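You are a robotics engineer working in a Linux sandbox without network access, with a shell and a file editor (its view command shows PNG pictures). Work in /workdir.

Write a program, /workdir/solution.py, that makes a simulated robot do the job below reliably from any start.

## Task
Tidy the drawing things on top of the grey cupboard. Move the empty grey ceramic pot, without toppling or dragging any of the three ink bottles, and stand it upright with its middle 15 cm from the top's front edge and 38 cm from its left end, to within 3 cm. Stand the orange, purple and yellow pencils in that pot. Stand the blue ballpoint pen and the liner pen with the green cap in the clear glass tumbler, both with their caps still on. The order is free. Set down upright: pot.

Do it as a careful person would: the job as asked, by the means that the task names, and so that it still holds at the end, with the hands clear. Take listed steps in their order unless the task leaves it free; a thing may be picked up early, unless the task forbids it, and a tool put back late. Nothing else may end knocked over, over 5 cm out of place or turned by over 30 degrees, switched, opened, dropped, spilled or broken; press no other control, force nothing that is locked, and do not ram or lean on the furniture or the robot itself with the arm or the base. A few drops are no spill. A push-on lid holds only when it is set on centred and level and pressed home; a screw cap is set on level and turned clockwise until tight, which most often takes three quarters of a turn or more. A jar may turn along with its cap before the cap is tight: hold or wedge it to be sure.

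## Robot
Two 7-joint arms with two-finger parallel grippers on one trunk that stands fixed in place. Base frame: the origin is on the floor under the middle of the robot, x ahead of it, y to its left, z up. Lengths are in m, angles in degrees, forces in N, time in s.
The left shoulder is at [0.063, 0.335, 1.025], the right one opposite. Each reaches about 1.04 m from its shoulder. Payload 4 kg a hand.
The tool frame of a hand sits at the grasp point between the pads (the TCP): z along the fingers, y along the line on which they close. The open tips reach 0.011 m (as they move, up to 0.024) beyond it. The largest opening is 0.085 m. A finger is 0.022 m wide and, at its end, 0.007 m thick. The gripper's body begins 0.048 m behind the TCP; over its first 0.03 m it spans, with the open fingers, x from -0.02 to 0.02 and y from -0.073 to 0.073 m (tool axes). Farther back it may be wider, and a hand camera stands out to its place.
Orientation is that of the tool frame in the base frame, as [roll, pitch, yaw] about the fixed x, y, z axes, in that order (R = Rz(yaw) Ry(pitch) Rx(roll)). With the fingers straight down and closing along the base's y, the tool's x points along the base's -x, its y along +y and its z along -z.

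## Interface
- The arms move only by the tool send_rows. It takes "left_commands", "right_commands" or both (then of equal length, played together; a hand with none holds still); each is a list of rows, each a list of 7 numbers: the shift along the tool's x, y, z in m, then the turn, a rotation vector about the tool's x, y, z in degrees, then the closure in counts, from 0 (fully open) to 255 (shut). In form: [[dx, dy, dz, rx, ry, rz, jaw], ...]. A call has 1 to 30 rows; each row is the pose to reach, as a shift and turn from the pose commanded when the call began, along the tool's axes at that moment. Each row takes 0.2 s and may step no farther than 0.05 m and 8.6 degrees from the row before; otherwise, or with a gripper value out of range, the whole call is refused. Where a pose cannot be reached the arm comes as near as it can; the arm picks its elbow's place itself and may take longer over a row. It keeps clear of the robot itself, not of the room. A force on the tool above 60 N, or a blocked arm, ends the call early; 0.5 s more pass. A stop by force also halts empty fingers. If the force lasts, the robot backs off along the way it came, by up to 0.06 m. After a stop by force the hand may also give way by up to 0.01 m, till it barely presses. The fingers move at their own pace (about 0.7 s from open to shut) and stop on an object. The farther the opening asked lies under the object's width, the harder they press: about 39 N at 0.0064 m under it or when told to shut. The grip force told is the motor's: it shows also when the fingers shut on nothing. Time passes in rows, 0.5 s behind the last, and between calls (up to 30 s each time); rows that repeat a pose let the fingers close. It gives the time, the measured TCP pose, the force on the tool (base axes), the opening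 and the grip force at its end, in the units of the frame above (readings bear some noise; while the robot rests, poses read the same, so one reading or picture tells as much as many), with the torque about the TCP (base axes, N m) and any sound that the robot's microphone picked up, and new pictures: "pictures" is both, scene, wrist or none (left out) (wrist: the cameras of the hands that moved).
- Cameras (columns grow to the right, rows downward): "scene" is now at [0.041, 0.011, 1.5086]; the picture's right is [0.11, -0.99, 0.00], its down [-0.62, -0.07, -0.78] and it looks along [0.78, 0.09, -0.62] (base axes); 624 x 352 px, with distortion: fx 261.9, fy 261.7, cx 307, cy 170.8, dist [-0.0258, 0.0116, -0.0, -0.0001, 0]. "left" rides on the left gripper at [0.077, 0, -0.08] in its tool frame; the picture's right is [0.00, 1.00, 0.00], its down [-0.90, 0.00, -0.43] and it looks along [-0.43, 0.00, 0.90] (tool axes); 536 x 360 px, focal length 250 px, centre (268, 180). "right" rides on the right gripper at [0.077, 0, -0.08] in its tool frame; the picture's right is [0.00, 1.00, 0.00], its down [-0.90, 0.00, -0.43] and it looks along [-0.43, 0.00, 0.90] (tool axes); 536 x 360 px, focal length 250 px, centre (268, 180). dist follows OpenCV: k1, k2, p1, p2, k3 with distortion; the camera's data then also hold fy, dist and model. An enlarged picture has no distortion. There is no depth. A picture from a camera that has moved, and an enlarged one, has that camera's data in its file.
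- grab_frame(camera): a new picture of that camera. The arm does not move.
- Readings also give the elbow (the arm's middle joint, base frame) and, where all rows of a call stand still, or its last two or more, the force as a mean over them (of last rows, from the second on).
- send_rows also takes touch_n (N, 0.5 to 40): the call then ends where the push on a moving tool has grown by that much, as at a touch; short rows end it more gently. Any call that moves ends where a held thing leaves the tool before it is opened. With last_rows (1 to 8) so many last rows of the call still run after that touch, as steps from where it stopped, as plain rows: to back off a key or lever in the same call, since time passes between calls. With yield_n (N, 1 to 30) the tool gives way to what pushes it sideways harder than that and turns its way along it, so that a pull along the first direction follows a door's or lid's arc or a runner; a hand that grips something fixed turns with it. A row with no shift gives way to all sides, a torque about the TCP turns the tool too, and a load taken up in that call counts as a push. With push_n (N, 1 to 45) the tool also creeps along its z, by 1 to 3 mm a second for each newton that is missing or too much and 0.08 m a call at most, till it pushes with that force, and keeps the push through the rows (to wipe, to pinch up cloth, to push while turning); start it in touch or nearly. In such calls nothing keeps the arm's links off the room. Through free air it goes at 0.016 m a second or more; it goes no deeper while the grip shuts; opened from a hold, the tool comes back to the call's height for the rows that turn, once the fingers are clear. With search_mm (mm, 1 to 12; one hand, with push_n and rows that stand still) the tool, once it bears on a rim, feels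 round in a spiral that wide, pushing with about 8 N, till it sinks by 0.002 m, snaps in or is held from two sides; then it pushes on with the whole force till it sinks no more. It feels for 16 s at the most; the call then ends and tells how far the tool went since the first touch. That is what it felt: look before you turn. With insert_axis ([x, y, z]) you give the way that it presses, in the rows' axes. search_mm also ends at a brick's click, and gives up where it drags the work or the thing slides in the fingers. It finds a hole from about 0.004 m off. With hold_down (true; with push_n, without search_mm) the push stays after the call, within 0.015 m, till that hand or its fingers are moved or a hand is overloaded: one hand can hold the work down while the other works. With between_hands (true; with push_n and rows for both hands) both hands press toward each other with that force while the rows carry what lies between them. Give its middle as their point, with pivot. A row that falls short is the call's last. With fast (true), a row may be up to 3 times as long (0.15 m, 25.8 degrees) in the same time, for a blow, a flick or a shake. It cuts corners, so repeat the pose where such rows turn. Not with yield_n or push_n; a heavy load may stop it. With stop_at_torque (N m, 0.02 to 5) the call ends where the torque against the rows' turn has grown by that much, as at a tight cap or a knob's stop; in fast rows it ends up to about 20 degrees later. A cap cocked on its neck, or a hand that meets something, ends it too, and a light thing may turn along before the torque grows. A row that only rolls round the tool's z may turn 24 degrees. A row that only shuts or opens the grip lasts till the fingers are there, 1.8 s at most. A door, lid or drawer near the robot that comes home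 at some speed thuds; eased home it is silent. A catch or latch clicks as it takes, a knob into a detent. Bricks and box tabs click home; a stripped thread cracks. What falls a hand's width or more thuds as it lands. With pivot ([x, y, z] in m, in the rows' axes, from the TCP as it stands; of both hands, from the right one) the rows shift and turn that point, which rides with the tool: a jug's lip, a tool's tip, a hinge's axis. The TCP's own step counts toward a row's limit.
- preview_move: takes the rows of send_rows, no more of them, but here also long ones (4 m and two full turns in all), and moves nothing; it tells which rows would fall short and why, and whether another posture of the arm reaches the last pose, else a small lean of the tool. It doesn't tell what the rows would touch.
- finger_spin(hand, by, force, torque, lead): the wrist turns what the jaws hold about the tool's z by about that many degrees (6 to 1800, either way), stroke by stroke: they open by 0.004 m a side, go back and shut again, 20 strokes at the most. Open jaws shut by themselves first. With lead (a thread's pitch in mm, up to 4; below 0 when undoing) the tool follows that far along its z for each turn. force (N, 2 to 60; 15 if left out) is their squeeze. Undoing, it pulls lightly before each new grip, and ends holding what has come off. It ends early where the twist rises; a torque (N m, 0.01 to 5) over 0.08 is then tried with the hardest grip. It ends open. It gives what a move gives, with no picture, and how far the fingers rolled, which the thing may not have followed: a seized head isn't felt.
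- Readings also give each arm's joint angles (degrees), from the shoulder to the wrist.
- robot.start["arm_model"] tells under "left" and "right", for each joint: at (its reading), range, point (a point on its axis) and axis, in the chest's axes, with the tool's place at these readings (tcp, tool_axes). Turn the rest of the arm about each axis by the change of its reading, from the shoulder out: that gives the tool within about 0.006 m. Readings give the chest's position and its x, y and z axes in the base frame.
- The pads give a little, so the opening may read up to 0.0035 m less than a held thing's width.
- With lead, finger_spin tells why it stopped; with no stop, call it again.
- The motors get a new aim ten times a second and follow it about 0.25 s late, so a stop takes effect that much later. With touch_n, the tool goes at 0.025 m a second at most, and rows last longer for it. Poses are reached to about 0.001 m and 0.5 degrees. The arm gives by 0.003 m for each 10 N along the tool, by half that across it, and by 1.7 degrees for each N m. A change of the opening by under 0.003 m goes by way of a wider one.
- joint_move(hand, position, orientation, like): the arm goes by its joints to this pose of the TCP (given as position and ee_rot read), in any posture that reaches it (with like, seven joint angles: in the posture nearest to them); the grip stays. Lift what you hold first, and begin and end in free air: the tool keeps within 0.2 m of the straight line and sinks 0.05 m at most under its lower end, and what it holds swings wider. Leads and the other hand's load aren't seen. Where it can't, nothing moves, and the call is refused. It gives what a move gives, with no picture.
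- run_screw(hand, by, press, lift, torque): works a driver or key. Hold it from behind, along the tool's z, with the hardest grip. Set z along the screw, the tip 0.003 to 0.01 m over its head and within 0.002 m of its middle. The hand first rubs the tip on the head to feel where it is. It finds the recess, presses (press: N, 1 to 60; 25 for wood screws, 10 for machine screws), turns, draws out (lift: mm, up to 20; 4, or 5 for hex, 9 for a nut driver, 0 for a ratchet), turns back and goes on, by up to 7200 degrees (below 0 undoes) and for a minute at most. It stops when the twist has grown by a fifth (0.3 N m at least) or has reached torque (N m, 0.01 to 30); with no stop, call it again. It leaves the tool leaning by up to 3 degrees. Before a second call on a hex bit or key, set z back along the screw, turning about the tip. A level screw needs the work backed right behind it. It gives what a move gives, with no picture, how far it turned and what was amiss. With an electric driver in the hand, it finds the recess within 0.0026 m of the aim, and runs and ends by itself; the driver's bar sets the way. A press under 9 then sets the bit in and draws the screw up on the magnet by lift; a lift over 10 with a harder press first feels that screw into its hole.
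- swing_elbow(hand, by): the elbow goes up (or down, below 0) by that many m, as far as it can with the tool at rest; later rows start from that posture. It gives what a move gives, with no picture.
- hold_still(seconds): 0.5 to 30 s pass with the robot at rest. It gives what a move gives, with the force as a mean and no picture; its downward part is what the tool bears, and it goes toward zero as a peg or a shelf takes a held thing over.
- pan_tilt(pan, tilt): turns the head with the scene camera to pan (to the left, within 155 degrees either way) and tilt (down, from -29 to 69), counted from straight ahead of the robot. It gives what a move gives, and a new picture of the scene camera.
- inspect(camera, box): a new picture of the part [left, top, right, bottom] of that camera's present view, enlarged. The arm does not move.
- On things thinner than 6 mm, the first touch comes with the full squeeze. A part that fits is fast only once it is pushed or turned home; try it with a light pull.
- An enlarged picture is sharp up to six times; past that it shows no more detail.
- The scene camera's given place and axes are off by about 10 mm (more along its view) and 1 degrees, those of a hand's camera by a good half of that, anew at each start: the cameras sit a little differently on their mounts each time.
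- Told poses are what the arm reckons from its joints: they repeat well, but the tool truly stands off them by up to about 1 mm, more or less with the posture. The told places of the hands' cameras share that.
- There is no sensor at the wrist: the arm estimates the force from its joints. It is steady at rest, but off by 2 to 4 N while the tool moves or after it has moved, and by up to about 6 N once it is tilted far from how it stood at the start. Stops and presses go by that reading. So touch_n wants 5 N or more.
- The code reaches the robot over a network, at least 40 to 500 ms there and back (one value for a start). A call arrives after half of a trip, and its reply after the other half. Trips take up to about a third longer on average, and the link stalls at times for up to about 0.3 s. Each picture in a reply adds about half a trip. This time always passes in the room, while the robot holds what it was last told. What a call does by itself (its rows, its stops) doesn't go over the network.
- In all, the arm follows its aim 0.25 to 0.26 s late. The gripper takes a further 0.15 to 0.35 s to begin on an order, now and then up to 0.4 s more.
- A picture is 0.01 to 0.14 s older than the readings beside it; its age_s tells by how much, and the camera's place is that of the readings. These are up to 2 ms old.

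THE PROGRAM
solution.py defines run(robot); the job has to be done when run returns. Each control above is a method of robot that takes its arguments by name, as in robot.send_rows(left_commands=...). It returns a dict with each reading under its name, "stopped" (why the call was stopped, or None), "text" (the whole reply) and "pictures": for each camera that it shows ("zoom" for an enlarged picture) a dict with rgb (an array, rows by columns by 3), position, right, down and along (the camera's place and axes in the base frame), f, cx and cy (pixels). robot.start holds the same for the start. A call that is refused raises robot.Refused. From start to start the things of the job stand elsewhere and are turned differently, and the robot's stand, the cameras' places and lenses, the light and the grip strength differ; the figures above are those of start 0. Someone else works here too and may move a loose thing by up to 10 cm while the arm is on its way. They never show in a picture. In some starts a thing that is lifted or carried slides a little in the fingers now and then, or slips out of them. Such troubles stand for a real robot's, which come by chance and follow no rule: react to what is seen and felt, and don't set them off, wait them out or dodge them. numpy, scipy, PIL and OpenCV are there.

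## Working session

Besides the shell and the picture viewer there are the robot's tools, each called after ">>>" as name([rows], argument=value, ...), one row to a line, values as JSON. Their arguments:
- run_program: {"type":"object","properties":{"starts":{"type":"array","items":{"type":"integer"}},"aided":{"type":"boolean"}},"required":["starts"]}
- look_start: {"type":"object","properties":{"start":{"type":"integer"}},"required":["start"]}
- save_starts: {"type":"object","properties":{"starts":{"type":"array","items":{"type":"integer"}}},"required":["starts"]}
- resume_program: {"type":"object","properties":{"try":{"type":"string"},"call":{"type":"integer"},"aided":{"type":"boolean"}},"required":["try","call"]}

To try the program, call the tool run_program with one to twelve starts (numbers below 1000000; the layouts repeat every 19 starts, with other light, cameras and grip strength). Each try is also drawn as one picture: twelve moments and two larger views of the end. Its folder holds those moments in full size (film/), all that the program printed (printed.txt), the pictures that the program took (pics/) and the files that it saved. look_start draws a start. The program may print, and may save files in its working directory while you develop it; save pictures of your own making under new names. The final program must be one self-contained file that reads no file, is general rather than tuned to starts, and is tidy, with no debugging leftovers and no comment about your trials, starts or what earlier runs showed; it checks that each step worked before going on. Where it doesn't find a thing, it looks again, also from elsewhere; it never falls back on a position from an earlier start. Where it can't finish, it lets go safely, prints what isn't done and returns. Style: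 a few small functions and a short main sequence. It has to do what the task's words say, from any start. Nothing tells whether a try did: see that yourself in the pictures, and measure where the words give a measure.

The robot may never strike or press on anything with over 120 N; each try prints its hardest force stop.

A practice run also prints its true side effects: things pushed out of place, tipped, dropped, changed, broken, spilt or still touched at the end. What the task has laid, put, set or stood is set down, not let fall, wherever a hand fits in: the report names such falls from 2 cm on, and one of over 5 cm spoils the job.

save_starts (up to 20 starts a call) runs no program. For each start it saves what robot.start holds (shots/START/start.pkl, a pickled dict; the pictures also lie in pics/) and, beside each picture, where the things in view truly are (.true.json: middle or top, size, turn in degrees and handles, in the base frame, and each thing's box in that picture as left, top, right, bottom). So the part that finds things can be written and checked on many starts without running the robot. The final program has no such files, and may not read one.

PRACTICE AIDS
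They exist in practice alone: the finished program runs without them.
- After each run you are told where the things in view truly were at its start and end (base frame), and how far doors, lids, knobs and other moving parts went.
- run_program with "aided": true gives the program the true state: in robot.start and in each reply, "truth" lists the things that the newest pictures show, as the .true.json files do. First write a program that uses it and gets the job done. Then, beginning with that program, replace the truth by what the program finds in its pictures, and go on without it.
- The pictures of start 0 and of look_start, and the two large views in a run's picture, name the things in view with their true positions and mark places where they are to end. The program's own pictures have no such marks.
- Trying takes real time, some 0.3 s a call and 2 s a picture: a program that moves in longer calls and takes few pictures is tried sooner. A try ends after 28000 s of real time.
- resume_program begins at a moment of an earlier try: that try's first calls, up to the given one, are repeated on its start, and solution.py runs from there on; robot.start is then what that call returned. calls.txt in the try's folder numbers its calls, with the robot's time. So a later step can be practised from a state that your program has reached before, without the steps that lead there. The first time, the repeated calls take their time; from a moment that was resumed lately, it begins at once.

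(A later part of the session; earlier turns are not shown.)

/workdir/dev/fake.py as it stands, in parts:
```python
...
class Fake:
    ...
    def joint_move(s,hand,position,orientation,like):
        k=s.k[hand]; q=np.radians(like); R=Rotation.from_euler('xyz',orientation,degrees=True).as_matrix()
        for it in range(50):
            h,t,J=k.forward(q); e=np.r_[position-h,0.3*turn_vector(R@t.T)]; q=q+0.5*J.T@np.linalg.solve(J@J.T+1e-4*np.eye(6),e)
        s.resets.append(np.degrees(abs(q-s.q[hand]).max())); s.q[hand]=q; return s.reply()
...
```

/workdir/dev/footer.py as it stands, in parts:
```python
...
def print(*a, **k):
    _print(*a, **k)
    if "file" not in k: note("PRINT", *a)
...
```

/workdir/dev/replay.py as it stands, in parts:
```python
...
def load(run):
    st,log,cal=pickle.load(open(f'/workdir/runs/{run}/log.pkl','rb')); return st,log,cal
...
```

>>> run_program(starts=[23,25,26,27,28,29,30,31])

```text
start 23: the program ran to its end; ended at 408 s after 238 calls; force stops 0; side effects: none; picture: runs/011_start23/film.png
truly, at the start (base frame, m): pen pot middle [0.83, 0.02, 0.945], turned 180.0 degrees; art cupboard top top [0.755, 0.0, 0.9], turned -90.0 degrees; coloured pencil middle [0.727, -0.11, 0.903], turned -90.0 degrees; coloured pencil middle [0.727, -0.17, 0.903], turned -90.0 degrees; coloured pencil middle [0.721, -0.23, 0.903], turned -90.0 degrees; liner pen middle [0.714, 0.13, 0.904], turned -90.0 degrees; brush glass middle [0.946, 0.016, 0.946], turned 179.0 degrees; ballpoint pen middle [0.65, 0.283, 0.904], turned -90.0 degrees; red ink bottle middle [0.83, 0.09, 0.93], turned 180.0 degrees; blue ink bottle middle [0.83, -0.05, 0.93], turned 180.0 degrees; brown ink bottle middle [0.83, -0.11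, 0.93], turned 180.0 degrees
truly, at the end (base frame, m): pen pot middle [0.676, -0.003, 0.945], turned 179.0 degrees; art cupboard top top [0.755, 0.0, 0.9], turned -90.0 degrees; coloured pencil middle [0.664, 0.017, 0.979], turned 111.0 degrees; coloured pencil middle [0.692, 0.014, 0.979], turned 141.0 degrees; coloured pencil middle [0.693, -0.019, 0.975], turned 141.0 degrees; liner pen middle [0.949, -0.013, 0.982], turned 38.0 degrees; brush glass middle [0.946, 0.016, 0.946], turned 179.0 degrees; ballpoint pen middle [0.946, 0.03, 0.969], turned 99.0 degrees; red ink bottle middle [0.83, 0.09, 0.93], turned 180.0 degrees; blue ink bottle middle [0.83, -0.05, 0.93], turned 180.0 degrees; brown ink bottle middle [0.83, -0.11, 0.93], turned 180.0 degrees; ink bottle cap middle [0.65, -0.6, 0.937], turned -90.0 degrees; black ink bottle middle [0.65, -0.6, 0.91], turned -90.0 degrees; spray bottle trigger middle [0.83, -0.214, 1.125], turned to -0.0 degrees (shut 0.0, open 20.0); spray bottle middle [0.83, -0.25, 1.035], turned -90.0 degrees
truly, parts that move: spray bottle trigger turns from 0 (shut) to 20 (open) degrees: -0 at the start, -0 to -0 on the way, -0 at the end
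Setback: the fingers did not close on the orange pencil
Not done: nothing

start 25: the program ran to its end; ended at 465 s after 208 calls; force stops 0; side effects: none; picture: runs/011_start25/film.png
truly, at the start (base frame, m): pen pot middle [0.83, -0.03, 0.945], turned 180.0 degrees; art cupboard top top [0.755, -0.05, 0.9], turned -90.0 degrees; coloured pencil middle [0.727, -0.16, 0.903], turned -90.0 degrees; coloured pencil middle [0.727, -0.22, 0.903], turned -90.0 degrees; coloured pencil middle [0.721, -0.28, 0.903], turned -90.0 degrees; liner pen middle [0.714, 0.08, 0.904], turned -90.0 degrees; brush glass middle [0.926, 0.23, 0.946], turned -120.0 degrees; ballpoint pen middle [0.65, 0.233, 0.904], turned -90.0 degrees; red ink bottle middle [0.83, 0.04, 0.93], turned 180.0 degrees; blue ink bottle middle [0.83, -0.1, 0.93], turned 180.0 degrees; brown ink bottle middle [0.83, -0.16, 0.93], turned 180.0 degrees; pen cap middle [0.651, 0.304, 0.905], turned -90.0 degrees
truly, at the end (base frame, m): pen pot middle [0.676, -0.052, 0.945], turned 180.0 degrees; art cupboard top top [0.755, -0.05, 0.9], turned -90.0 degrees; coloured pencil middle [0.691, -0.032, 0.98], turned 141.0 degrees; coloured pencil middle [0.652, -0.047, 0.98], turned 127.0 degrees; coloured pencil middle [0.697, -0.058, 0.974], turned 132.0 degrees; liner pen middle [0.947, 0.21, 0.982], turned 49.0 degrees; brush glass middle [0.926, 0.23, 0.946], turned -120.0 degrees; ballpoint pen middle [0.939, 0.234, 0.969], turned 150.0 degrees; red ink bottle middle [0.83, 0.04, 0.93], turned 180.0 degrees; blue ink bottle middle [0.83, -0.1, 0.93], turned 180.0 degrees; brown ink bottle middle [0.83, -0.16, 0.93], turned 180.0 degrees; spray bottle trigger middle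 [0.83, -0.264, 1.125], turned to -0.0 degrees (shut 0.0, open 20.0); ink bottle cap middle [0.65, -0.65, 0.937], turned -90.0 degrees; black ink bottle middle [0.65, -0.65, 0.91], turned -90.0 degrees; spray bottle middle [0.83, -0.3, 1.035], turned -90.0 degrees
truly, parts that move: spray bottle trigger turns from 0 (shut) to 20 (open) degrees: -0 at the start, -0 to -0 on the way, -0 at the end
Not done: nothing

start 26: the program ran to its end; ended at 421 s after 226 calls; force stops 0; side effects: none; picture: runs/011_start26/film.png
truly, at the start (base frame, m): pen pot middle [0.78, 0.02, 0.945], turned 180.0 degrees; art cupboard top top [0.705, 0.0, 0.9], turned -90.0 degrees; coloured pencil middle [0.677, -0.11, 0.903], turned -90.0 degrees; coloured pencil middle [0.677, -0.17, 0.903], turned -90.0 degrees; coloured pencil middle [0.671, -0.23, 0.903], turned -90.0 degrees; liner pen middle [0.664, 0.13, 0.904], turned -90.0 degrees; brush glass middle [0.89, 0.297, 0.946], turned 85.0 degrees; ballpoint pen middle [0.6, 0.283, 0.904], turned -90.0 degrees; red ink bottle middle [0.78, 0.09, 0.93], turned 180.0 degrees; blue ink bottle middle [0.78, -0.05, 0.93], turned 180.0 degrees; brown ink bottle middle [0.78, -0.11, 0.93], turned 180.0 degrees; pen cap middle [0.601, 0.354, 0.905], turned -90.0 degrees; spray bottle trigger middle [0.78, -0.214, 1.125], turned to -0.0 degrees (shut 0.0, open 20.0)
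truly, at the end (base frame, m): pen pot middle [0.623, -0.003, 0.945], turned 179.0 degrees; art cupboard top top [0.705, 0.0, 0.9], turned -90.0 degrees; coloured pencil middle [0.608, -0.023, 0.98], turned -22.0 degrees; coloured pencil middle [0.638, 0.015, 0.979], turned 136.0 degrees; coloured pencil middle [0.635, -0.022, 0.974], turned 133.0 degrees; liner pen middle [0.903, 0.271, 0.982], turned 56.0 degrees; brush glass middle [0.89, 0.297, 0.946], turned 85.0 degrees; ballpoint pen middle [0.889, 0.312, 0.97], turned 145.0 degrees; red ink bottle middle [0.78, 0.09, 0.93], turned 180.0 degrees; blue ink bottle middle [0.78, -0.05, 0.93], turned 180.0 degrees; brown ink bottle middle [0.782, -0.11, 0.93], turned -180.0 degrees; ink bottle cap middle [0.6, -0.6, 0.937], turned -90.0 degrees; spray bottle trigger middle [0.78, -0.214, 1.125], turned to -0.0 degrees (shut 0.0, open 20.0); black ink bottle middle [0.6, -0.6, 0.91], turned -90.0 degrees; spray bottle middle [0.78, -0.25, 1.035], turned -90.0 degrees; pen cap middle [0.865, 0.349, 1.026], turned 145.0 degrees
truly, parts that move: spray bottle trigger turns from 0 (shut) to 20 (open) degrees: -0 at the start, -0 to -0 on the way, -0 at the end
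Setback: the fingers did not close on the orange pencil
Not done: nothing

start 27: the program ran to its end; ended at 434 s after 207 calls; force stops 0; side effects: none; picture: runs/011_start27/film.png
truly, at the start (base frame, m): pen pot middle [0.78, 0.07, 0.945], turned 180.0 degrees; art cupboard top top [0.705, 0.05, 0.9], turned -90.0 degrees; coloured pencil middle [0.677, -0.06, 0.903], turned -90.0 degrees; coloured pencil middle [0.677, -0.12, 0.903], turned -90.0 degrees; coloured pencil middle [0.671, -0.18, 0.903], turned -90.0 degrees; liner pen middle [0.664, 0.18, 0.904], turned -90.0 degrees; brush glass middle [0.898, 0.27, 0.946], turned -84.0 degrees; ballpoint pen middle [0.6, 0.333, 0.904], turned -90.0 degrees; red ink bottle middle [0.78, 0.14, 0.93], turned 180.0 degrees; blue ink bottle middle [0.78, 0.0, 0.93], turned 180.0 degrees; brown ink bottle middle [0.78, -0.06, 0.93], turned 180.0 degrees; spray bottle trigger middle [0.78, -0.164, 1.125], turned to -0.0 degrees (shut 0.0, open 20.0)
truly, at the end (base frame, m): pen pot middle [0.622, 0.048, 0.945], turned 179.0 degrees; art cupboard top top [0.705, 0.05, 0.9], turned -90.0 degrees; coloured pencil middle [0.636, 0.068, 0.979], turned 159.0 degrees; coloured pencil middle [0.598, 0.047, 0.98], turned 115.0 degrees; coloured pencil middle [0.63, 0.026, 0.974], turned 145.0 degrees; liner pen middle [0.909, 0.243, 0.983], turned 34.0 degrees; brush glass middle [0.898, 0.27, 0.946], turned -84.0 degrees; ballpoint pen middle [0.898, 0.285, 0.97], turned 56.0 degrees; red ink bottle middle [0.78, 0.14, 0.93], turned 180.0 degrees; blue ink bottle middle [0.78, 0.0, 0.93], turned 180.0 degrees; brown ink bottle middle [0.78, -0.06, 0.93], turned 180.0 degrees; ink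 bottle cap middle [0.6, -0.55, 0.937], turned -90.0 degrees; black ink bottle middle [0.6, -0.55, 0.91], turned -90.0 degrees; spray bottle trigger middle [0.78, -0.164, 1.125], turned to -0.0 degrees (shut 0.0, open 20.0); spray bottle middle [0.78, -0.2, 1.035], turned -90.0 degrees; pen cap middle [0.876, 0.323, 1.027], turned 56.0 degrees
truly, parts that move: spray bottle trigger turns from 0 (shut) to 20 (open) degrees: -0 at the start, -0 to -0 on the way, -0 at the end
Not done: nothing

start 28: the program ran to its end; ended at 444 s after 215 calls; force stops 0; side effects: none; picture: runs/011_start28/film.png
truly, at the start (base frame, m): pen pot middle [0.78, 0.07, 0.945], turned 180.0 degrees; art cupboard top top [0.705, 0.05, 0.9], turned -90.0 degrees; coloured pencil middle [0.677, -0.06, 0.903], turned -90.0 degrees; coloured pencil middle [0.677, -0.12, 0.903], turned -90.0 degrees; coloured pencil middle [0.671, -0.18, 0.903], turned -90.0 degrees; liner pen middle [0.664, 0.18, 0.904], turned -90.0 degrees; brush glass middle [0.786, 0.258, 0.946], turned -22.0 degrees; ballpoint pen middle [0.6, 0.333, 0.904], turned -90.0 degrees; red ink bottle middle [0.78, 0.14, 0.93], turned 180.0 degrees; blue ink bottle middle [0.78, 0.0, 0.93], turned 180.0 degrees; brown ink bottle middle [0.78, -0.06, 0.93], turned 180.0 degrees; pen cap middle [0.601, 0.404, 0.905], turned -90.0 degrees; spray bottle trigger middle [0.78, -0.164, 1.125], turned to -0.0 degrees (shut 0.0, open 20.0); pen cap middle [0.717, 0.18, 0.904], turned -90.0 degrees
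truly, at the end (base frame, m): pen pot middle [0.622, 0.047, 0.945], turned 179.0 degrees; art cupboard top top [0.705, 0.05, 0.9], turned -90.0 degrees; coloured pencil middle [0.636, 0.065, 0.979], turned 149.0 degrees; coloured pencil middle [0.63, 0.024, 0.98], turned 117.0 degrees; coloured pencil middle [0.599, 0.047, 0.974], turned 146.0 degrees; liner pen middle [0.809, 0.241, 0.982], turned 11.0 degrees; brush glass middle [0.786, 0.258, 0.946], turned -22.0 degrees; ballpoint pen middle [0.813, 0.27, 0.982], turned 156.0 degrees; red ink bottle middle [0.78, 0.14, 0.93], turned 180.0 degrees; blue ink bottle middle [0.78, 0.0, 0.93], turned 180.0 degrees; brown ink bottle middle [0.78, -0.06, 0.93], turned 180.0 degrees; ink bottle cap middle [0.6, -0.55, 0.937], turned -90.0 degrees; black ink bottle middle [0.6, -0.55, 0.91], turned -90.0 degrees; spray bottle trigger middle [0.78, -0.164, 1.125], turned to -0.0 degrees (shut 0.0, open 20.0); pen cap middle [0.83, 0.278, 1.051], turned 156.0 degrees; spray bottle middle [0.78, -0.2, 1.035], turned -90.0 degrees
truly, parts that move: spray bottle trigger turns from 0 (shut) to 20 (open) degrees: -0 at the start, -0 to -0 on the way, -0 at the end
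Not done: nothing

start 29: the program ran to its end; ended at 390 s after 208 calls; force stops 0; side effects: none; picture: runs/011_start29/film.png
truly, at the start (base frame, m): pen pot middle [0.83, 0.02, 0.945], turned 180.0 degrees; art cupboard top top [0.755, 0.0, 0.9], turned -90.0 degrees; coloured pencil middle [0.727, -0.11, 0.903], turned -90.0 degrees; coloured pencil middle [0.727, -0.17, 0.903], turned -90.0 degrees; coloured pencil middle [0.721, -0.23, 0.903], turned -90.0 degrees; liner pen middle [0.714, 0.13, 0.904], turned -90.0 degrees; brush glass middle [0.811, 0.213, 0.946], turned 34.0 degrees; ballpoint pen middle [0.65, 0.283, 0.904], turned -90.0 degrees; red ink bottle middle [0.83, 0.09, 0.93], turned 180.0 degrees; blue ink bottle middle [0.83, -0.05, 0.93], turned 180.0 degrees; brown ink bottle middle [0.83, -0.11, 0.93], turned 180.0 degrees
truly, at the end (base frame, m): pen pot middle [0.676, -0.002, 0.945], turned 179.0 degrees; art cupboard top top [0.755, 0.0, 0.9], turned -90.0 degrees; coloured pencil middle [0.691, 0.017, 0.979], turned 141.0 degrees; coloured pencil middle [0.67, -0.025, 0.98], turned 144.0 degrees; coloured pencil middle [0.652, 0.0, 0.975], turned 141.0 degrees; liner pen middle [0.832, 0.194, 0.981], turned 55.0 degrees; brush glass middle [0.811, 0.213, 0.946], turned 34.0 degrees; ballpoint pen middle [0.822, 0.22, 0.969], turned 152.0 degrees; red ink bottle middle [0.83, 0.09, 0.93], turned 180.0 degrees; blue ink bottle middle [0.83, -0.05, 0.93], turned 180.0 degrees; brown ink bottle middle [0.83, -0.11, 0.93], turned 180.0 degrees; ink bottle cap middle [0.65, -0.6, 0.937], turned -90.0 degrees; black ink bottle middle [0.65, -0.6, 0.91], turned -90.0 degrees; spray bottle trigger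 middle [0.83, -0.214, 1.125], turned to -0.0 degrees (shut 0.0, open 20.0); spray bottle middle [0.83, -0.25, 1.035], turned -90.0 degrees; pen cap middle [0.86, 0.244, 1.025], turned 152.0 degrees
truly, parts that move: spray bottle trigger turns from 0 (shut) to 20 (open) degrees: -0 at the start, -0 to -0 on the way, -0 at the end
Not done: nothing

start 30: the program ran to its end; ended at 455 s after 232 calls; force stops 0; side effects: none; picture: runs/011_start30/film.png
truly, at the start (base frame, m): pen pot middle [0.83, 0.07, 0.945], turned 180.0 degrees; art cupboard top top [0.755, 0.05, 0.9], turned -90.0 degrees; coloured pencil middle [0.727, -0.06, 0.903], turned -90.0 degrees; coloured pencil middle [0.727, -0.12, 0.903], turned -90.0 degrees; coloured pencil middle [0.721, -0.18, 0.903], turned -90.0 degrees; liner pen middle [0.714, 0.18, 0.904], turned -90.0 degrees; brush glass middle [0.875, 0.308, 0.946], turned 58.0 degrees; ballpoint pen middle [0.65, 0.333, 0.904], turned -90.0 degrees; red ink bottle middle [0.83, 0.14, 0.93], turned 180.0 degrees; blue ink bottle middle [0.83, 0.0, 0.93], turned 180.0 degrees; brown ink bottle middle [0.83, -0.06, 0.93], turned 180.0 degrees
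truly, at the end (base frame, m): pen pot middle [0.676, 0.05, 0.945], turned 179.0 degrees; art cupboard top top [0.755, 0.05, 0.9], turned -90.0 degrees; coloured pencil middle [0.69, 0.069, 0.979], turned 150.0 degrees; coloured pencil middle [0.651, 0.05, 0.98], turned 144.0 degrees; coloured pencil middle [0.682, 0.028, 0.974], turned 148.0 degrees; liner pen middle [0.898, 0.29, 0.982], turned 69.0 degrees; brush glass middle [0.875, 0.308, 0.946], turned 58.0 degrees; ballpoint pen middle [0.876, 0.325, 0.971], turned 124.0 degrees; red ink bottle middle [0.83, 0.14, 0.93], turned 180.0 degrees; blue ink bottle middle [0.83, 0.0, 0.93], turned 180.0 degrees; brown ink bottle middle [0.83, -0.06, 0.93], turned 180.0 degrees; ink bottle cap middle [0.65, -0.55, 0.937], turned -90.0 degrees; black ink bottle middle [0.65, -0.55, 0.91], turned -90.0 degrees; pen cap middle [0.851, 0.36, 1.028], turned 124.0 degrees; spray bottle trigger middle [0.83, -0.164, 1.125], turned to -0.0 degrees (shut 0.0, open 20.0); spray bottle middle [0.83, -0.2, 1.035], turned -90.0 degrees
truly, parts that move: spray bottle trigger turns from 0 (shut) to 20 (open) degrees: -0 at the start, -0 to -0 on the way, -0 at the end
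Setback: the left hand was stopped on its way
Setback: the right hand was stopped on its way
Not done: nothing

start 31: the program ran to its end; ended at 436 s after 246 calls; force stops 0; side effects: none; picture: runs/011_start31/film.png
truly, at the start (base frame, m): pen pot middle [0.78, 0.02, 0.945], turned 180.0 degrees; art cupboard top top [0.705, 0.0, 0.9], turned -90.0 degrees; coloured pencil middle [0.677, -0.11, 0.903], turned -90.0 degrees; coloured pencil middle [0.677, -0.17, 0.903], turned -90.0 degrees; coloured pencil middle [0.671, -0.23, 0.903], turned -90.0 degrees; liner pen middle [0.664, 0.13, 0.904], turned -90.0 degrees; brush glass middle [0.878, 0.108, 0.946], turned -97.0 degrees; ballpoint pen middle [0.6, 0.283, 0.904], turned -90.0 degrees; red ink bottle middle [0.78, 0.09, 0.93], turned 180.0 degrees; blue ink bottle middle [0.78, -0.05, 0.93], turned 180.0 degrees; brown ink bottle middle [0.78, -0.11, 0.93], turned 180.0 degrees; pen cap middle [0.601, 0.354, 0.905], turned -90.0 degrees
truly, at the end (base frame, m): pen pot middle [0.624, -0.003, 0.945], turned 179.0 degrees; art cupboard top top [0.705, 0.0, 0.9], turned -90.0 degrees; coloured pencil middle [0.613, 0.019, 0.98], turned 51.0 degrees; coloured pencil middle [0.639, 0.016, 0.98], turned 143.0 degrees; coloured pencil middle [0.634, -0.022, 0.974], turned 144.0 degrees; liner pen middle [0.898, 0.087, 0.982], turned 45.0 degrees; brush glass middle [0.878, 0.108, 0.946], turned -97.0 degrees; ballpoint pen middle [0.891, 0.11, 0.969], turned 145.0 degrees; red ink bottle middle [0.78, 0.09, 0.93], turned 180.0 degrees; blue ink bottle middle [0.78, -0.05, 0.93], turned 180.0 degrees; brown ink bottle middle [0.78, -0.11, 0.93], turned -180.0 degrees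; ink bottle cap middle [0.6, -0.6, 0.937], turned -90.0 degrees; spray bottle trigger middle [0.78, -0.214, 1.125], turned to -0.0 degrees (shut 0.0, open 20.0); black ink bottle middle [0.6, -0.6, 0.91], turned -90.0 degrees; spray bottle middle [0.78, -0.25, 1.035], turned -90.0 degrees
truly, parts that move: spray bottle trigger turns from 0 (shut) to 20 (open) degrees: -0 at the start, -0 to -0 on the way, -0 at the end
Setback: the fingers did not close on the orange pencil
Setback: the right hand was stopped on its way
Not done: nothing
```

```bash
cd /workdir && for s in 23 26 31; do echo == $s; grep -B9 'PRINT Setback: the fingers' runs/011_start$s/notes.txt | cut -c1-230; done
```

```text
== 23
[122]    reach_for_stick/start_best/sweep right 6 t 228.1 [0.6725, -0.1105, 1.0124] [-0.7, -2.0, 0.6] 0.028 [35.2, 30.7, 15.9, 79.8, 5.2, 43.1, 153.4] [0.24, -0.21, 1.386] 
[122] pinch right 0.03 True 30
[123] close 0.757 [-0.002 -0.     0.   ] [1.   0.01 0.  ]
[124]    in_hand/pick_up/go right 7 t 230.3 [0.6704, -0.111, 0.9525] [-0.4, -2.0, 0.8] 0.028 [34.5, 33.7, 14.7, 86.5, 6.1, 33.3, 152.2] [0.2569, -0.2019, 1.374] 
[125] close 0.697 [-0.003  0.003  0.   ] [ 1.   -0.02  0.  ]
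[126]    in_hand/pick_up/go right 4 t 232.0 [0.6676, -0.109, 0.929] [0.7, -2.4, 0.4] 0.028 [37.2, 35.5, 17.7, 88.9, 5.4, 29.4, 149.9] [0.259, -0.186, 1.366] 
[127]    in_hand/pick_up/feel_down right 20 t 234.8 [0.6679, -0.1091, 0.9259] [-0.7, -2.9, -0.4] 0.028 [37.0, 35.7, 17.5, 89.1, 5.6, 29.0, 149.6] [0.2611, -0.1861, 1.365] ["stopped in row 11 (right hand): the force on the tool cha
[128]    in_hand/pick_up/set_fingers right 1 t 236.1 [0.6676, -0.1074, 0.9314] [-3.6, -1.4, 5.6] 0.0 [37.1, 35.2, 17.4, 89.0, 5.6, 29.3, 149.7] [0.258, -0.187, 1.367] 
[129]    in_hand/pick_up/set_fingers right 1 t 237.7 [0.6683, -0.1073, 0.9311] [-1.3, -2.1, -0.9] 0.028 [37.0, 35.3, 17.3, 88.9, 5.7, 29.3, 149.6] [0.259, -0.187, 1.367] 
[129] PRINT Setback: the fingers did not close on the orange pencil
== 26
[118]    reach_for_stick/start_best/sweep right 6 t 234.9 [0.6195, -0.1106, 1.0142] [-2.0, -1.1, 0.8] 0.028 [35.7, 24.2, 10.6, 89.7, 14.0, 40.4, 144.0] [0.204, -0.233, 1.4081] 
[118] pinch right 0.03 True 30
[119] close 0.724 [-0.002 -0.001  0.   ] [1.    0.011 0.   ]
[120]    in_hand/pick_up/go right 8 t 237.4 [0.6179, -0.1116, 0.9534] [-2.2, -0.6, 0.6] 0.028 [35.5, 27.9, 10.8, 96.3, 16.0, 30.0, 141.4] [0.2241, -0.22, 1.3961] 
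[121] close 0.704 [-0.004 -0.002  0.   ] [1.    0.011 0.   ]
[122]    in_hand/pick_up/go right 4 t 239.2 [0.6139, -0.1128, 0.9312] [-2.6, -0.6, 0.9] 0.028 [36.1, 29.3, 11.5, 98.9, 17.1, 26.2, 139.5] [0.23, -0.2131, 1.391] 
[123]    in_hand/pick_up/feel_down right 20 t 242.5 [0.614, -0.1126, 0.925] [-2.4, -0.9, 1.3] 0.028 [36.1, 29.8, 11.5, 99.3, 17.4, 25.4, 139.0] [0.2331, -0.2112, 1.389] ["stopped in row 13 (right hand): the force on the tool chang
[124]    in_hand/pick_up/set_fingers right 1 t 244.1 [0.6137, -0.111, 0.9299] [-5.2, 0.6, 6.7] 0.0 [35.6, 29.3, 10.9, 99.3, 17.3, 25.3, 139.8] [0.231, -0.214, 1.3909] 
[125]    in_hand/pick_up/set_fingers right 1 t 246.0 [0.6135, -0.111, 0.93] [-2.2, -0.9, -0.2] 0.028 [35.6, 29.2, 10.8, 99.4, 17.4, 25.4, 139.7] [0.231, -0.214, 1.3909] 
[125] PRINT Setback: the fingers did not close on the orange pencil
== 31
[118]    reach_for_stick/start_best/sweep right 6 t 223.1 [0.6213, -0.1101, 1.0128] [-0.1, 0.8, -0.4] 0.029 [35.7, 24.5, 11.2, 89.4, 12.4, 40.1, 145.9] [0.2059, -0.2321, 1.407] 
[118] pinch right 0.03 True 30
[119] close 0.734 [-0.001 -0.001  0.   ] [1.   0.01 0.  ]
[120]    in_hand/pick_up/go right 7 t 225.3 [0.6211, -0.1104, 0.9533] [2.1, 0.7, 0.3] 0.029 [36.4, 28.3, 12.1, 95.9, 15.2, 29.9, 142.1] [0.225, -0.2151, 1.395] 
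[121] close 0.694 [-0.004  0.003  0.   ] [ 1.   -0.02  0.  ]
[122]    in_hand/pick_up/go right 4 t 227.1 [0.617, -0.1079, 0.9301] [1.7, 2.2, -0.7] 0.029 [38.1, 30.4, 13.4, 97.2, 16.0, 27.8, 138.3] [0.2322, -0.2019, 1.3869] 
[123]    in_hand/pick_up/feel_down right 20 t 230.0 [0.6171, -0.1078, 0.926] [0.4, 1.9, 0.5] 0.029 [38.0, 30.7, 13.3, 97.5, 16.3, 27.2, 137.9] [0.2341, -0.201, 1.386] ["stopped in row 12 (right hand): the force on the tool changed
[124]    in_hand/pick_up/set_fingers right 1 t 231.2 [0.6169, -0.1071, 0.9314] [-1.9, 1.0, 5.5] 0.0 [38.1, 30.2, 13.3, 97.3, 16.3, 27.6, 138.0] [0.2309, -0.2029, 1.3881] 
[125]    in_hand/pick_up/set_fingers right 1 t 232.8 [0.6174, -0.1071, 0.931] [1.1, 0.1, -0.1] 0.028 [38.0, 30.3, 13.2, 97.3, 16.4, 27.6, 137.9] [0.2321, -0.203, 1.387] 
[125] PRINT Setback: the fingers did not close on the orange pencil
```

```bash
cd /workdir && for s in 30 31; do echo == $s; grep -B4 'PRINT Setback: the .* hand was' runs/011_start$s/notes.txt | cut -c1-330; done
```

```text
== 30
[41]    put_in_place/move_pot/go left 15 t 94.9 [0.8169, 0.0675, 0.996] [-0.1, 2.3, -2.6] 0.068 [176.4, -45.1, 153.4, 83.9, -143.3, 3.6, 166.5] [0.3559, 0.3312, 1.3239] ['left hand out of reach, approached as far as the arm can: row 3 (row 3: joint 1, 7 at its end (1 is at the shoulder); short by 0.011 m and 1.0 degrees)']
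[42]    put_in_place/move_pot/feel_down left 20 t 99.9 [0.817, 0.0679, 0.9803] [0.8, 1.4, 2.8] 0.068 [175.7, -46.7, 152.7, 84.6, -150.9, 5.2, 175.6] [0.3651, 0.3361, 1.316] ["stopped in row 20 (left hand): the force on the tool changed by as much as was asked; the commanded pose now lies on the row's line, as far along as the to
[43]    put_in_place/move_pot/set_fingers left 1 t 101.2 [0.817, 0.0679, 0.9803] [0.6, 0.2, 2.3] 0.085 [175.7, -46.7, 152.7, 84.6, -150.9, 5.2, 175.6] [0.3651, 0.3361, 1.316] 
[44]    put_in_place/move_pot/go left 7 t 103.4 [0.7565, 0.1015, 1.0304] [-0.5, 0.4, 0.4] 0.085 [169.0, -35.6, 149.5, 96.3, -137.3, 6.3, 160.4] [0.301, 0.359, 1.369] 
[44] PRINT Setback: the left hand was stopped on its way
--
[192]    put_in_place/insert/feel_down right 19 t 381.1 [0.6311, 0.0337, 1.0235] [0.6, 0.5, 5.4] 0.008 [26.7, 48.2, 16.5, 114.3, -141.6, 85.3, 168.6] [0.3439, -0.193, 1.304] 
[192] lowered [-0.001  0.002 -0.006]
[193]    put_in_place/insert/set_fingers right 1 t 382.8 [0.6311, 0.0337, 1.0233] [1.2, 1.2, -4.4] 0.022 [26.7, 48.3, 16.5, 114.3, -141.6, 85.4, 168.8] [0.3439, -0.193, 1.304] 
[194]    put_in_place/insert/go right 7 t 385.2 [0.6032, -0.0089, 1.013] [4.1, 0.9, -4.9] 0.022 [23.2, 47.7, 18.3, 121.5, -137.2, 91.7, 171.3] [0.35, -0.2118, 1.306] 
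[194] PRINT Setback: the right hand was stopped on its way
== 31
[204]    in_hand/pick_up/go right 4 t 364.7 [0.6275, -0.1212, 0.9333] [-0.2, 0.5, 0.5] 0.028 [25.8, 42.0, 9.3, 65.9, -4.5, 68.0, 154.1] [0.317, -0.212, 1.337] 
[205]    in_hand/pick_up/feel_down right 20 t 368.9 [0.6275, -0.1212, 0.9245] [0.3, 2.7, -0.7] 0.028 [25.7, 42.5, 9.0, 66.7, -4.3, 66.9, 154.0] [0.3189, -0.211, 1.3341] ["stopped in row 18 (right hand): the force on the tool changed by as much as was asked; the commanded pose now lies on the row's line, as far along as the tool 
[206]    in_hand/pick_up/set_fingers right 1 t 370.3 [0.6276, -0.1211, 0.9257] [2.9, 1.4, 0.3] 0.008 [25.7, 42.4, 9.0, 66.6, -4.2, 66.9, 154.0] [0.319, -0.212, 1.3349] 
[207]    __enter__/in_hand/go right 6 t 371.2 [0.6278, -0.1194, 0.9312] [0.7, 0.9, 1.1] 0.0 [25.5, 42.0, 8.7, 66.3, -4.4, 67.3, 154.1] [0.317, -0.2128, 1.3371] ['stopped in row 2 (right hand): the held thing left the tool; the commanded pose is now the measured one']
[207] PRINT Setback: the right hand was stopped on its way
```

```bash
cd /workdir && grep -E 'left' runs/011_start30/notes.txt | head -32 | cut -c1-200; python - <<'EOF'
import pickle
st,log,cal=pickle.load(open('/workdir/runs/011_start30/log.pkl','rb'))
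print([j['range'] for j in st['arm_model']['left']['joints']] if 'joints' in st['arm_model']['left'] else st['arm_model']['left'])
EOF
```

```text
[3]    travel/start_best/sweep left 10 t 4.4 [0.5504, 0.1707, 1.1792] [-2.7, 1.2, 0.1] 0.085 [39.3, 26.0, 39.4, 52.7, -15.5, 98.3, 172.5] [0.2099, 0.216, 1.401] 
[6]    travel/start_best/sweep left 10 t 7.8 [0.5769, 0.1697, 1.1952] [-2.1, 0.0, -1.2] 0.085 [49.7, 22.5, 51.8, 60.5, -17.8, 85.5, 114.6] [0.1732, 0.209, 1.4109] 
[7]    travel/start_best/sweep left 10 t 10.6 [0.6058, 0.17, 1.2066] [-2.4, 1.3, -0.4] 0.085 [63.0, 21.7, 68.4, 69.5, -22.8, 71.1, 58.4] [0.1409, 0.1909, 1.4141] 
[8]    travel/start_best/sweep left 9 t 13.3 [0.6302, 0.1709, 1.2199] [-2.8, 0.8, 1.2] 0.085 [72.8, 24.7, 84.4, 76.1, -33.0, 61.2, 12.5] [0.124, 0.1601, 1.404] 
[11]    travel/start_best/sweep left 10 t 16.9 [0.5139, 0.3941, 1.2026] [-0.2, 1.3, 0.1] 0.085 [98.7, -0.4, 146.2, 108.0, -65.4, 73.1, 101.5] [0.0771, 0.327, 1.4461] 
[12]    travel/start_best/sweep left 2 t 18.1 [0.5, 0.4206, 1.1998] [0.0, 1.9, -0.1] 0.085 [95.4, -4.4, 147.0, 107.5, -65.0, 77.4, 107.8] [0.08, 0.3569, 1.4449] 
[33]    reach_for_pot/start_best/sweep left 10 t 82.1 [0.6585, 0.2307, 1.0915] [-2.2, 1.8, 0.2] 0.085 [135.9, -20.8, 136.4, 112.2, -88.0, 22.1, 118.3] [0.1759, 0.419, 1.4199] 
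[34]    reach_for_pot/start_best/sweep left 7 t 84.4 [0.7671, 0.1028, 1.0197] [0.5, 1.2, 0.6] 0.085 [174.4, -36.1, 158.1, 94.9, -122.9, 9.8, 143.4] [0.3061, 0.3361, 1.3661] 
[36]    put_in_place/move_pot/go left 6 t 86.8 [0.7996, 0.0838, 0.9986] [-1.0, 1.3, 1.6] 0.085 [175.3, -42.3, 155.2, 88.4, -135.0, 6.6, 157.4] [0.3421, 0.3359, 1.3381] 
[38]    put_in_place/move_pot/go left 5 t 88.9 [0.8294, 0.0676, 0.9801] [-0.8, 1.2, 2.2] 0.085 [176.5, -47.8, 153.5, 81.8, -144.1, 4.0, 168.4] [0.37, 0.331, 1.3101] 
[39]    put_in_place/move_pot/set_fingers left 1 t 91.0 [0.8292, 0.068, 0.9803] [0.8, 0.4, 1.3] 0.068 [176.5, -47.7, 153.5, 81.9, -144.1, 4.1, 168.4] [0.37, 0.331, 1.3101] 
[40]    put_in_place/move_pot/go left 5 t 93.5 [0.829, 0.0683, 0.9972] [0.0, 1.8, -1.8] 0.068 [175.3, -46.7, 151.1, 81.1, -142.9, 1.5, 167.7] [0.365, 0.338, 1.315] 
[41]    put_in_place/move_pot/go left 15 t 94.9 [0.8169, 0.0675, 0.996] [-0.1, 2.3, -2.6] 0.068 [176.4, -45.1, 153.4, 83.9, -143.3, 3.6, 166.5] [0.3559, 0.3312, 1.3239] ['left hand out of reach, appro
[42]    put_in_place/move_pot/feel_down left 20 t 99.9 [0.817, 0.0679, 0.9803] [0.8, 1.4, 2.8] 0.068 [175.7, -46.7, 152.7, 84.6, -150.9, 5.2, 175.6] [0.3651, 0.3361, 1.316] ["stopped in row 20 (left h
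[43]    put_in_place/move_pot/set_fingers left 1 t 101.2 [0.817, 0.0679, 0.9803] [0.6, 0.2, 2.3] 0.085 [175.7, -46.7, 152.7, 84.6, -150.9, 5.2, 175.6] [0.3651, 0.3361, 1.316] 
[44]    put_in_place/move_pot/go left 7 t 103.4 [0.7565, 0.1015, 1.0304] [-0.5, 0.4, 0.4] 0.085 [169.0, -35.6, 149.5, 96.3, -137.3, 6.3, 160.4] [0.301, 0.359, 1.369] 
[44] PRINT Setback: the left hand was stopped on its way
[46]    travel/start_best/sweep left 10 t 107.3 [0.6035, 0.2914, 1.131] [-0.3, 0.5, 0.9] 0.085 [101.9, -52.2, 74.3, 115.0, -113.1, -24.6, 160.6] [0.1379, 0.65, 1.2879] 
[47]    travel/start_best/sweep left 7 t 109.4 [0.5003, 0.4203, 1.1994] [0.4, 1.2, 0.8] 0.085 [95.7, -78.6, 37.5, 107.8, -117.1, -68.2, 173.3] [0.1069, 0.7391, 1.112] 
[54]    reach_for_stick/start_best/sweep left 10 t 127.3 [0.5657, 0.3236, 1.1281] [-1.3, 0.9, 0.2] 0.029 [10.7, 6.6, 32.1, 99.2, -43.9, 56.5, 132.0] [0.1122, 0.327, 1.4418] 
[55]    reach_for_stick/start_best/sweep left 10 t 130.1 [0.6321, 0.2276, 1.0551] [-1.8, 1.5, 0.0] 0.029 [18.4, 26.2, 18.6, 74.2, -16.4, 65.6, 152.8] [0.24, 0.2761, 1.401] 
[56]    reach_for_stick/start_best/sweep left 6 t 132.0 [0.6656, 0.1786, 1.0163] [-3.0, 2.2, 1.1] 0.029 [20.4, 42.5, 14.6, 49.9, -8.9, 83.5, 171.1] [0.3302, 0.236, 1.3341] 
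[56] pinch left 0.018 True 5
[58]    in_hand/pick_up/go left 7 t 134.7 [0.668, 0.1781, 0.9571] [-3.2, 2.1, 1.1] 0.029 [20.3, 44.4, 13.3, 57.1, -8.6, 74.8, 171.2] [0.3392, 0.2328, 1.3241] 
[60]    in_hand/pick_up/go left 4 t 136.8 [0.6683, 0.1768, 0.9334] [-2.0, 1.6, 1.3] 0.029 [19.5, 44.8, 10.7, 60.6, -6.8, 70.2, 170.1] [0.342, 0.236, 1.3219] 
[61]    in_hand/pick_up/feel_down left 20 t 140.6 [0.6681, 0.1769, 0.9247] [-1.8, 0.4, 2.2] 0.029 [19.4, 45.2, 10.4, 61.4, -6.7, 68.9, 170.1] [0.3439, 0.236, 1.32] ["stopped in row 15 (left hand): the
[62]    in_hand/pick_up/set_fingers left 1 t 142.1 [0.6682, 0.1764, 0.9254] [-2.4, 0.7, 1.1] 0.011 [19.5, 45.2, 10.5, 61.3, -6.7, 69.0, 169.6] [0.3441, 0.2349, 1.3209] 
[63]    __enter__/in_hand/go left 6 t 144.0 [0.6596, 0.1766, 0.9645] [-1.5, 0.6, -1.1] 0.011 [19.5, 42.4, 10.1, 59.3, -5.9, 73.7, 168.9] [0.3299, 0.2401, 1.3348] 
[65]    insert/start_best/sweep left 10 t 147.4 [0.7499, 0.2243, 1.0654] [-1.0, 0.5, 0.7] 0.011 [10.5, 34.4, 15.2, 64.3, -28.5, 56.3, 132.4] [0.2959, 0.2922, 1.371] 
[66]    insert/start_best/sweep left 10 t 150.2 [0.8392, 0.2739, 1.1348] [0.2, 0.0, -0.4] 0.011 [-4.2, 36.9, 9.0, 65.9, -64.3, 45.0, 107.2] [0.3119, 0.3541, 1.361] 
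[67]    insert/start_best/sweep left 6 t 152.2 [0.8863, 0.2981, 1.144] [-0.4, 0.9, -0.4] 0.011 [-12.4, 43.8, 0.4, 64.0, -84.7, 43.3, 98.4] [0.3431, 0.3981, 1.328] 
[71]    insert/start_best/sweep left 1 t 155.0 [0.8864, 0.2983, 1.1416] [-1.0, -0.3, 1.5] 0.011 [-13.0, 44.1, -0.6, 64.9, -86.5, 43.1, 101.2] [0.3441, 0.4009, 1.3271] 
{'at': [89.01, -7.2, 53.94, 77.65, 6.09, 106.55, 146.62], 'range': [[-175.0, 175.0], [-126.0, 126.0], [-175.0, 175.0], [2.0, 145.0], [-175.0, 175.0], [-117.0, 117.0], [-175.0, 175.0]], 'point': [[0.06, 0.33, -0.1284], [0.0654, 0.3301, 0.0], [0.0713, 0.3566, 0.2087], [0.0672, 0.3778, 0.4181], [0.23, 0.2621, 0.478], [0.3146, 0.2059, 0.5081], [0.3144, 0.2058, 0.3407]], 'axis': [[0.0, 0.0, -1.0], [0.9999, 0.0172, 0.0], [-0.0022, 0.1253, 0.9921], [0.5747, 0.8121, -0.1013], [0.799, -0.5299, 0.2843], [0.5527, 0.8334, 0.0003], [-0.0003, 0.0005, -1.0]], 'slides': [False, False, False, False, False, False, False], 'tcp': [0.3144, 0.2059, 0.1986], 'tool_axes': [[-1.0, 0.003, 0.0003], [0.003, 1.0, 0.0005], [-0.0003, 0.0005, -1.0]]}
```

```bash
cd /workdir && grep -E 'joint_move|swing' runs/011_start30/notes.txt | cut -c1-150; for s in 23 25 26 27 28 29 31; do echo $s $(grep -c joint_move runs/011_start$s/notes.txt) $(grep -c swing_elbow runs/011_start$s/notes.txt) $(grep -c PREVIEW runs/011_start$s/notes.txt); done; sed -n 10,16p runs/011_start30/calls.txt | cut -c1-250; python - <<'EOF'
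import pickle,glob,numpy as np
for f in sorted(glob.glob('/workdir/shots/*/start.pkl'),key=lambda f:int(f.split('/')[-2])):
    s=pickle.load(open(f,'rb')); print(f.split('/')[-2],s['left_joint angles'],s['right_joint angles'],s['chest position'] if 'chest position' in s else '')
EOF
```

```text
[13]    joint_move 23.9 [122.3, -4.5, 176.4, 106.8, -66.6, 80.4, 109.2] None
[25]    joint_move 44.4 [-11.0, 4.6, 42.9, 107.8, -69.9, 81.3, 109.2] None
[48]    swing_elbow 110.5 [93.8, -77.0, 39.7, 107.7, -119.3, -65.5, 174.9] None
[49]    joint_move 118.8 [-6.7, 4.5, 47.3, 107.9, -70.0, 81.1, 109.3] None
[80]    joint_move 175.5 [-12.6, 4.7, 41.2, 107.7, -70.0, 81.1, 109.2] None
[111]    joint_move 233.8 [-15.6, 4.5, 37.7, 107.8, -69.9, 80.4, 109.2] None
[132]    joint_move 275.0 [-11.5, 4.6, 42.4, 107.8, -69.9, 81.1, 109.4] None
[167]    joint_move 331.4 [-16.1, 4.8, 37.3, 107.5, -69.7, 81.0, 109.2] None
[198]    joint_move 392.4 [-7.3, 5.0, 47.1, 107.7, -70.1, 82.0, 109.3] None
[229]    joint_move 453.6 [-11.7, 4.7, 42.0, 107.6, -69.8, 81.0, 108.9] None
23 9 2 8
25 8 0 0
26 9 0 0
27 8 0 0
28 8 1 4
29 8 1 0
31 10 0 0
10 14.0 s preview_move
11 16.9 s send_rows
12 18.1 s send_rows
13 23.9 s joint_move
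14 24.2 s preview_move
15 26.7 s send_rows
16 26.9 s grab_frame
0 [32.0, -0.2, 3.8, 76.9, 0.0, 103.4, 151.8] [32.2, 6.7, -2.1, 69.1, 0.2, 104.3, 145.9] [-0.0, 0.0, 1.0247]
1 [-1.6, 6.5, -20.8, 74.9, 2.3, 99.0, 161.3] [31.6, 8.3, -5.3, 72.3, 0.8, 99.4, 143.3] [0.0001, 0.0001, 1.0248]
2 [22.1, -0.4, -6.4, 81.7, -0.1, 98.6, 151.5] [35.5, 9.6, -1.8, 70.7, 0.3, 99.7, 142.6] [-0.0, 0.0001, 1.0248]
3 [30.9, 8.0, -5.8, 72.7, 0.8, 99.3, 143.5] [26.3, 3.6, -5.4, 72.1, 0.3, 104.2, 148.3] [-0.0001, -0.0002, 1.0249]
4 [31.4, 3.3, -0.5, 78.0, 0.0, 98.7, 148.2] [31.0, 7.0, -4.6, 73.9, 0.7, 99.2, 144.6] [0.0001, -0.0, 1.0249]
5 [24.2, 0.8, -5.5, 80.6, 0.1, 98.6, 150.4] [28.3, 3.6, -3.9, 77.7, 0.3, 98.7, 147.8] [-0.0002, -0.0, 1.0247]
6 [29.3, 1.7, -1.1, 79.6, 0.1, 98.6, 149.5] [34.0, 6.4, -0.5, 74.4, 0.1, 99.1, 145.4] [-0.0002, -0.0004, 1.0246]
7 [-18.9, 8.7, -42.8, 74.3, 5.9, 99.2, 157.5] [33.9, 5.9, 0.0, 75.1, 0.0, 99.0, 146.0] [0.0, -0.0001, 1.0249]
8 [30.8, 1.3, 0.6, 80.1, 0.0, 98.7, 150.0] [33.2, 5.7, -0.6, 75.3, 0.1, 99.0, 146.0] [-0.0, 0.0001, 1.0248]
9 [36.5, 1.3, 6.4, 80.1, -0.1, 98.6, 150.0] [37.7, 10.7, -0.1, 69.5, 0.0, 100.0, 142.0] [-0.0001, -0.0001, 1.0248]
10 [28.2, 5.8, -6.4, 75.2, 0.6, 98.9, 145.5] [33.2, 5.4, -0.4, 75.7, 0.0, 98.9, 146.2] [-0.0, -0.0001, 1.0248]
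11 [20.8, 4.4, -12.3, 72.1, 1.0, 103.6, 147.1] [36.4, 11.2, -2.4, 68.9, 0.6, 100.0, 141.2] [0.0, -0.0, 1.0249]
12 [30.3, 5.7, -4.0, 75.3, 0.4, 99.0, 145.8] [29.6, 2.5, -1.5, 78.8, 0.1, 98.6, 148.8] [0.0001, -0.0001, 1.0247]
13 [33.7, 5.0, 0.5, 76.2, 0.0, 99.0, 146.8] [33.5, 6.4, -1.1, 74.5, 0.1, 99.1, 145.5] [0.0001, 0.0001, 1.0249]
14 [33.9, 6.6, -0.7, 74.3, 0.1, 99.1, 145.4] [33.3, 5.6, -0.5, 75.5, 0.0, 98.9, 146.2] [0.0001, -0.0, 1.0246]
15 [33.6, 11.9, -5.5, 60.0, 1.2, 108.1, 141.4] [29.7, 2.3, -1.3, 79.0, 0.0, 98.6, 149.0] [-0.0, -0.0001, 1.0248]
16 [27.5, 4.2, -5.4, 77.1, 0.3, 98.8, 147.2] [25.6, 5.8, -8.4, 69.4, 0.9, 105.0, 146.2] [0.0, -0.0001, 1.0248]
17 [4.9, 4.1, -10.0, 77.2, 0.7, 98.7, 165.2] [36.8, 12.5, -3.5, 67.1, 0.8, 100.4, 140.0] [-0.0, 0.0, 1.0248]
18 [27.6, -0.1, -1.3, 81.5, 0.0, 98.6, 151.2] [35.4, 9.4, -1.8, 71.0, 0.3, 99.6, 142.9] [0.0002, -0.0001, 1.0249]
```

```bash
cd /workdir && python - <<'EOF'
import pickle
st,log,cal=pickle.load(open('/workdir/runs/011_start30/log.pkl','rb'))
print(log[12][1]); print(log[12][3]['text'][-400:])
EOF
cat > solution.py <<'EOF'
def run(robot):
    s=robot.start
    print(s['left_joint angles'])
    for like in ([-10, 8, 45, 105, -65, 80, 110],)*2+([40,8,95,105,-65,80,110],[-10, 8, 45, 105, -65, 80, 110]):
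        try:
            o=robot.joint_move(hand='left',position=s['left_position'],orientation=s['left_ee_rot'],like=like)
            print(o['time'],o['left_joint angles'],o['left_elbow'])
        except robot.Refused as e: print('refused',e)
EOF
grep PREVIEW runs/011_start23/notes.txt runs/011_start28/notes.txt | cut -c1-260
```

```text
{'hand': 'left', 'position': [0.5, 0.42, 1.2], 'orientation': [180.0, -65.0, -34.99999999999997], 'like': [-10, 8, 45, 105, -65, 80, 110]}
0.3474, -0.1451, 1.2259]
right_ee_rot: [-180.0, 0.0, 179.9]
right_wrist_force: [-0.2, -0.4, 0.4]
right_moment: [0.1, 0.11, 0.06]
right_width: 0.085
right_gripper_force: 0.0
right_joint angles: [25.9, 5.8, -7.8, 67.3, 0.9, 106.9, 146.4]
right_elbow: [0.1, -0.3168, 1.4431]
chest position: [-0.0, -0.0, 1.0247]
chest axes: [[1.0, 0.0, 0.0], [0.0, 1.0, 0.0], [0.0, 0.0, 1.0]]
head pan, tilt: [0.0, 42.0]
runs/011_start23/notes.txt:[200] PREVIEW right hand would fall short: row 8, 9, 10 (row 8: joint 6 at its end (1 is at the shoulder); short by 0.035 m and 14.0 degrees; no clear posture reaches the last pose from here; it does with the tool turned by [9.0, -12
runs/011_start23/notes.txt:[201] PREVIEW right hand would fall short: row 8, 9, 10, 11 (row 8: joint 6 at its end (1 is at the shoulder); short by 0.048 m and 17.0 degrees; no clear posture reaches the last pose from here; it does with the tool turned by [9.0,
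runs/011_start23/notes.txt:[202] PREVIEW right hand would fall short: row 12, 13, 14, 15 (row 12: joint 6, 7 at its end (1 is at the shoulder); short by 0.006 m and 4.0 degrees; no clear posture reaches the last pose from here; it does with the tool turned by 
runs/011_start23/notes.txt:[203] PREVIEW right hand would fall short: row 12, 13, 14, 15 (row 12: joint 6, 7 at its end (1 is at the shoulder); short by 0.017 m and 10.0 degrees; no clear posture reaches the last pose from here; it does with the tool turned by
runs/011_start23/notes.txt:[204] PREVIEW right hand would fall short: row 8 (row 8: joint 4, 6 at its end (1 is at the shoulder); short by 0.009 m and 3.0 degrees; another posture of the arm reaches the last pose)
runs/011_start23/notes.txt:[205] PREVIEW right hand would fall short: row 8, 9 (row 8: the arm is stretched; short by 0.017 m and 6.0 degrees; another posture of the arm reaches the last pose)
runs/011_start23/notes.txt:[206] PREVIEW right hand would fall short: row 13 (row 13: joint 4, 6 at its end (1 is at the shoulder); short by 0.009 m and 5.0 degrees; another posture of the arm reaches the last pose)
runs/011_start23/notes.txt:[207] PREVIEW right hand would fall short: row 13, 14 (row 13: joint 4, 6 at its end (1 is at the shoulder); short by 0.017 m and 10.0 degrees; another posture of the arm reaches the last pose)
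runs/011_start28/notes.txt:[114] PREVIEW right hand would fall short: row 8, 9 (row 8: joint 6 at its end (1 is at the shoulder); short by 0.014 m and 5.0 degrees; another posture of the arm reaches the last pose)
runs/011_start28/notes.txt:[115] PREVIEW right hand would fall short: row 8, 9 (row 8: joint 6 at its end (1 is at the shoulder); short by 0.019 m and 6.0 degrees; another posture of the arm reaches the last pose)
runs/011_start28/notes.txt:[116] PREVIEW right hand would fall short: row 13, 14 (row 13: joint 6 at its end (1 is at the shoulder); short by 0.015 m and 10.0 degrees; another posture of the arm reaches the last pose)
runs/011_start28/notes.txt:[117] PREVIEW right hand would fall short: row 13, 14 (row 13: joint 6 at its end (1 is at the shoulder); short by 0.024 m and 13.0 degrees; another posture of the arm reaches the last pose)
```

>>> resume_program(try="011_start30", call=13)

```text
start 30: the program ran to its end; ended at 46 s after 4 calls; force stops 0; side effects: none; picture: runs/012_start30/film.png
truly, at the start (base frame, m): pen pot middle [0.83, 0.07, 0.945], turned 180.0 degrees; art cupboard top top [0.755, 0.05, 0.9], turned -90.0 degrees; coloured pencil middle [0.727, -0.06, 0.903], turned -90.0 degrees; coloured pencil middle [0.727, -0.12, 0.903], turned -90.0 degrees; coloured pencil middle [0.721, -0.18, 0.903], turned -90.0 degrees; liner pen middle [0.714, 0.18, 0.904], turned -90.0 degrees; brush glass middle [0.875, 0.308, 0.946], turned 58.0 degrees; ballpoint pen middle [0.65, 0.333, 0.904], turned -90.0 degrees; red ink bottle middle [0.83, 0.14, 0.93], turned 180.0 degrees; blue ink bottle middle [0.83, 0.0, 0.93], turned 180.0 degrees; brown ink bottle middle [0.83, -0.06, 0.93], turned 180.0 degrees
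truly, at the end (base frame, m): pen pot middle [0.83, 0.07, 0.945], turned 180.0 degrees; art cupboard top top [0.755, 0.05, 0.9], turned -90.0 degrees; coloured pencil middle [0.727, -0.06, 0.903], turned -90.0 degrees; coloured pencil middle [0.727, -0.12, 0.903], turned -90.0 degrees; coloured pencil middle [0.721, -0.18, 0.903], turned -90.0 degrees; liner pen middle [0.714, 0.18, 0.904], turned -90.0 degrees; brush glass middle [0.875, 0.308, 0.946], turned 58.0 degrees; ballpoint pen middle [0.65, 0.333, 0.904], turned -90.0 degrees; red ink bottle middle [0.83, 0.14, 0.93], turned 180.0 degrees; blue ink bottle middle [0.83, 0.0, 0.93], turned 180.0 degrees; brown ink bottle middle [0.83, -0.06, 0.93], turned 180.0 degrees; pen cap middle [0.651, 0.404, 0.905], turned -90.0 degrees
truly, parts that move: spray bottle trigger turns from 0 (shut) to 20 (open) degrees: -0 at the start, -0 to -0 on the way, -0 at the end
[122.3, -4.5, 176.4, 106.8, -66.6, 80.4, 109.2]
30.8 [122.2, -4.4, 176.4, 107.0, -66.8, 80.3, 109.5] [0.0919, 0.3469, 1.4441]
37.8 [122.4, -4.4, 176.4, 106.8, -66.5, 80.3, 108.9] [0.0919, 0.3469, 1.4441]
42.0 [60.1, -12.5, 101.0, 108.4, -58.2, 65.5, 102.1] [0.029, 0.4099, 1.437]
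46.1 [-11.3, 4.6, 42.4, 107.7, -69.9, 81.1, 109.3] [0.0959, 0.3442, 1.4438]
```

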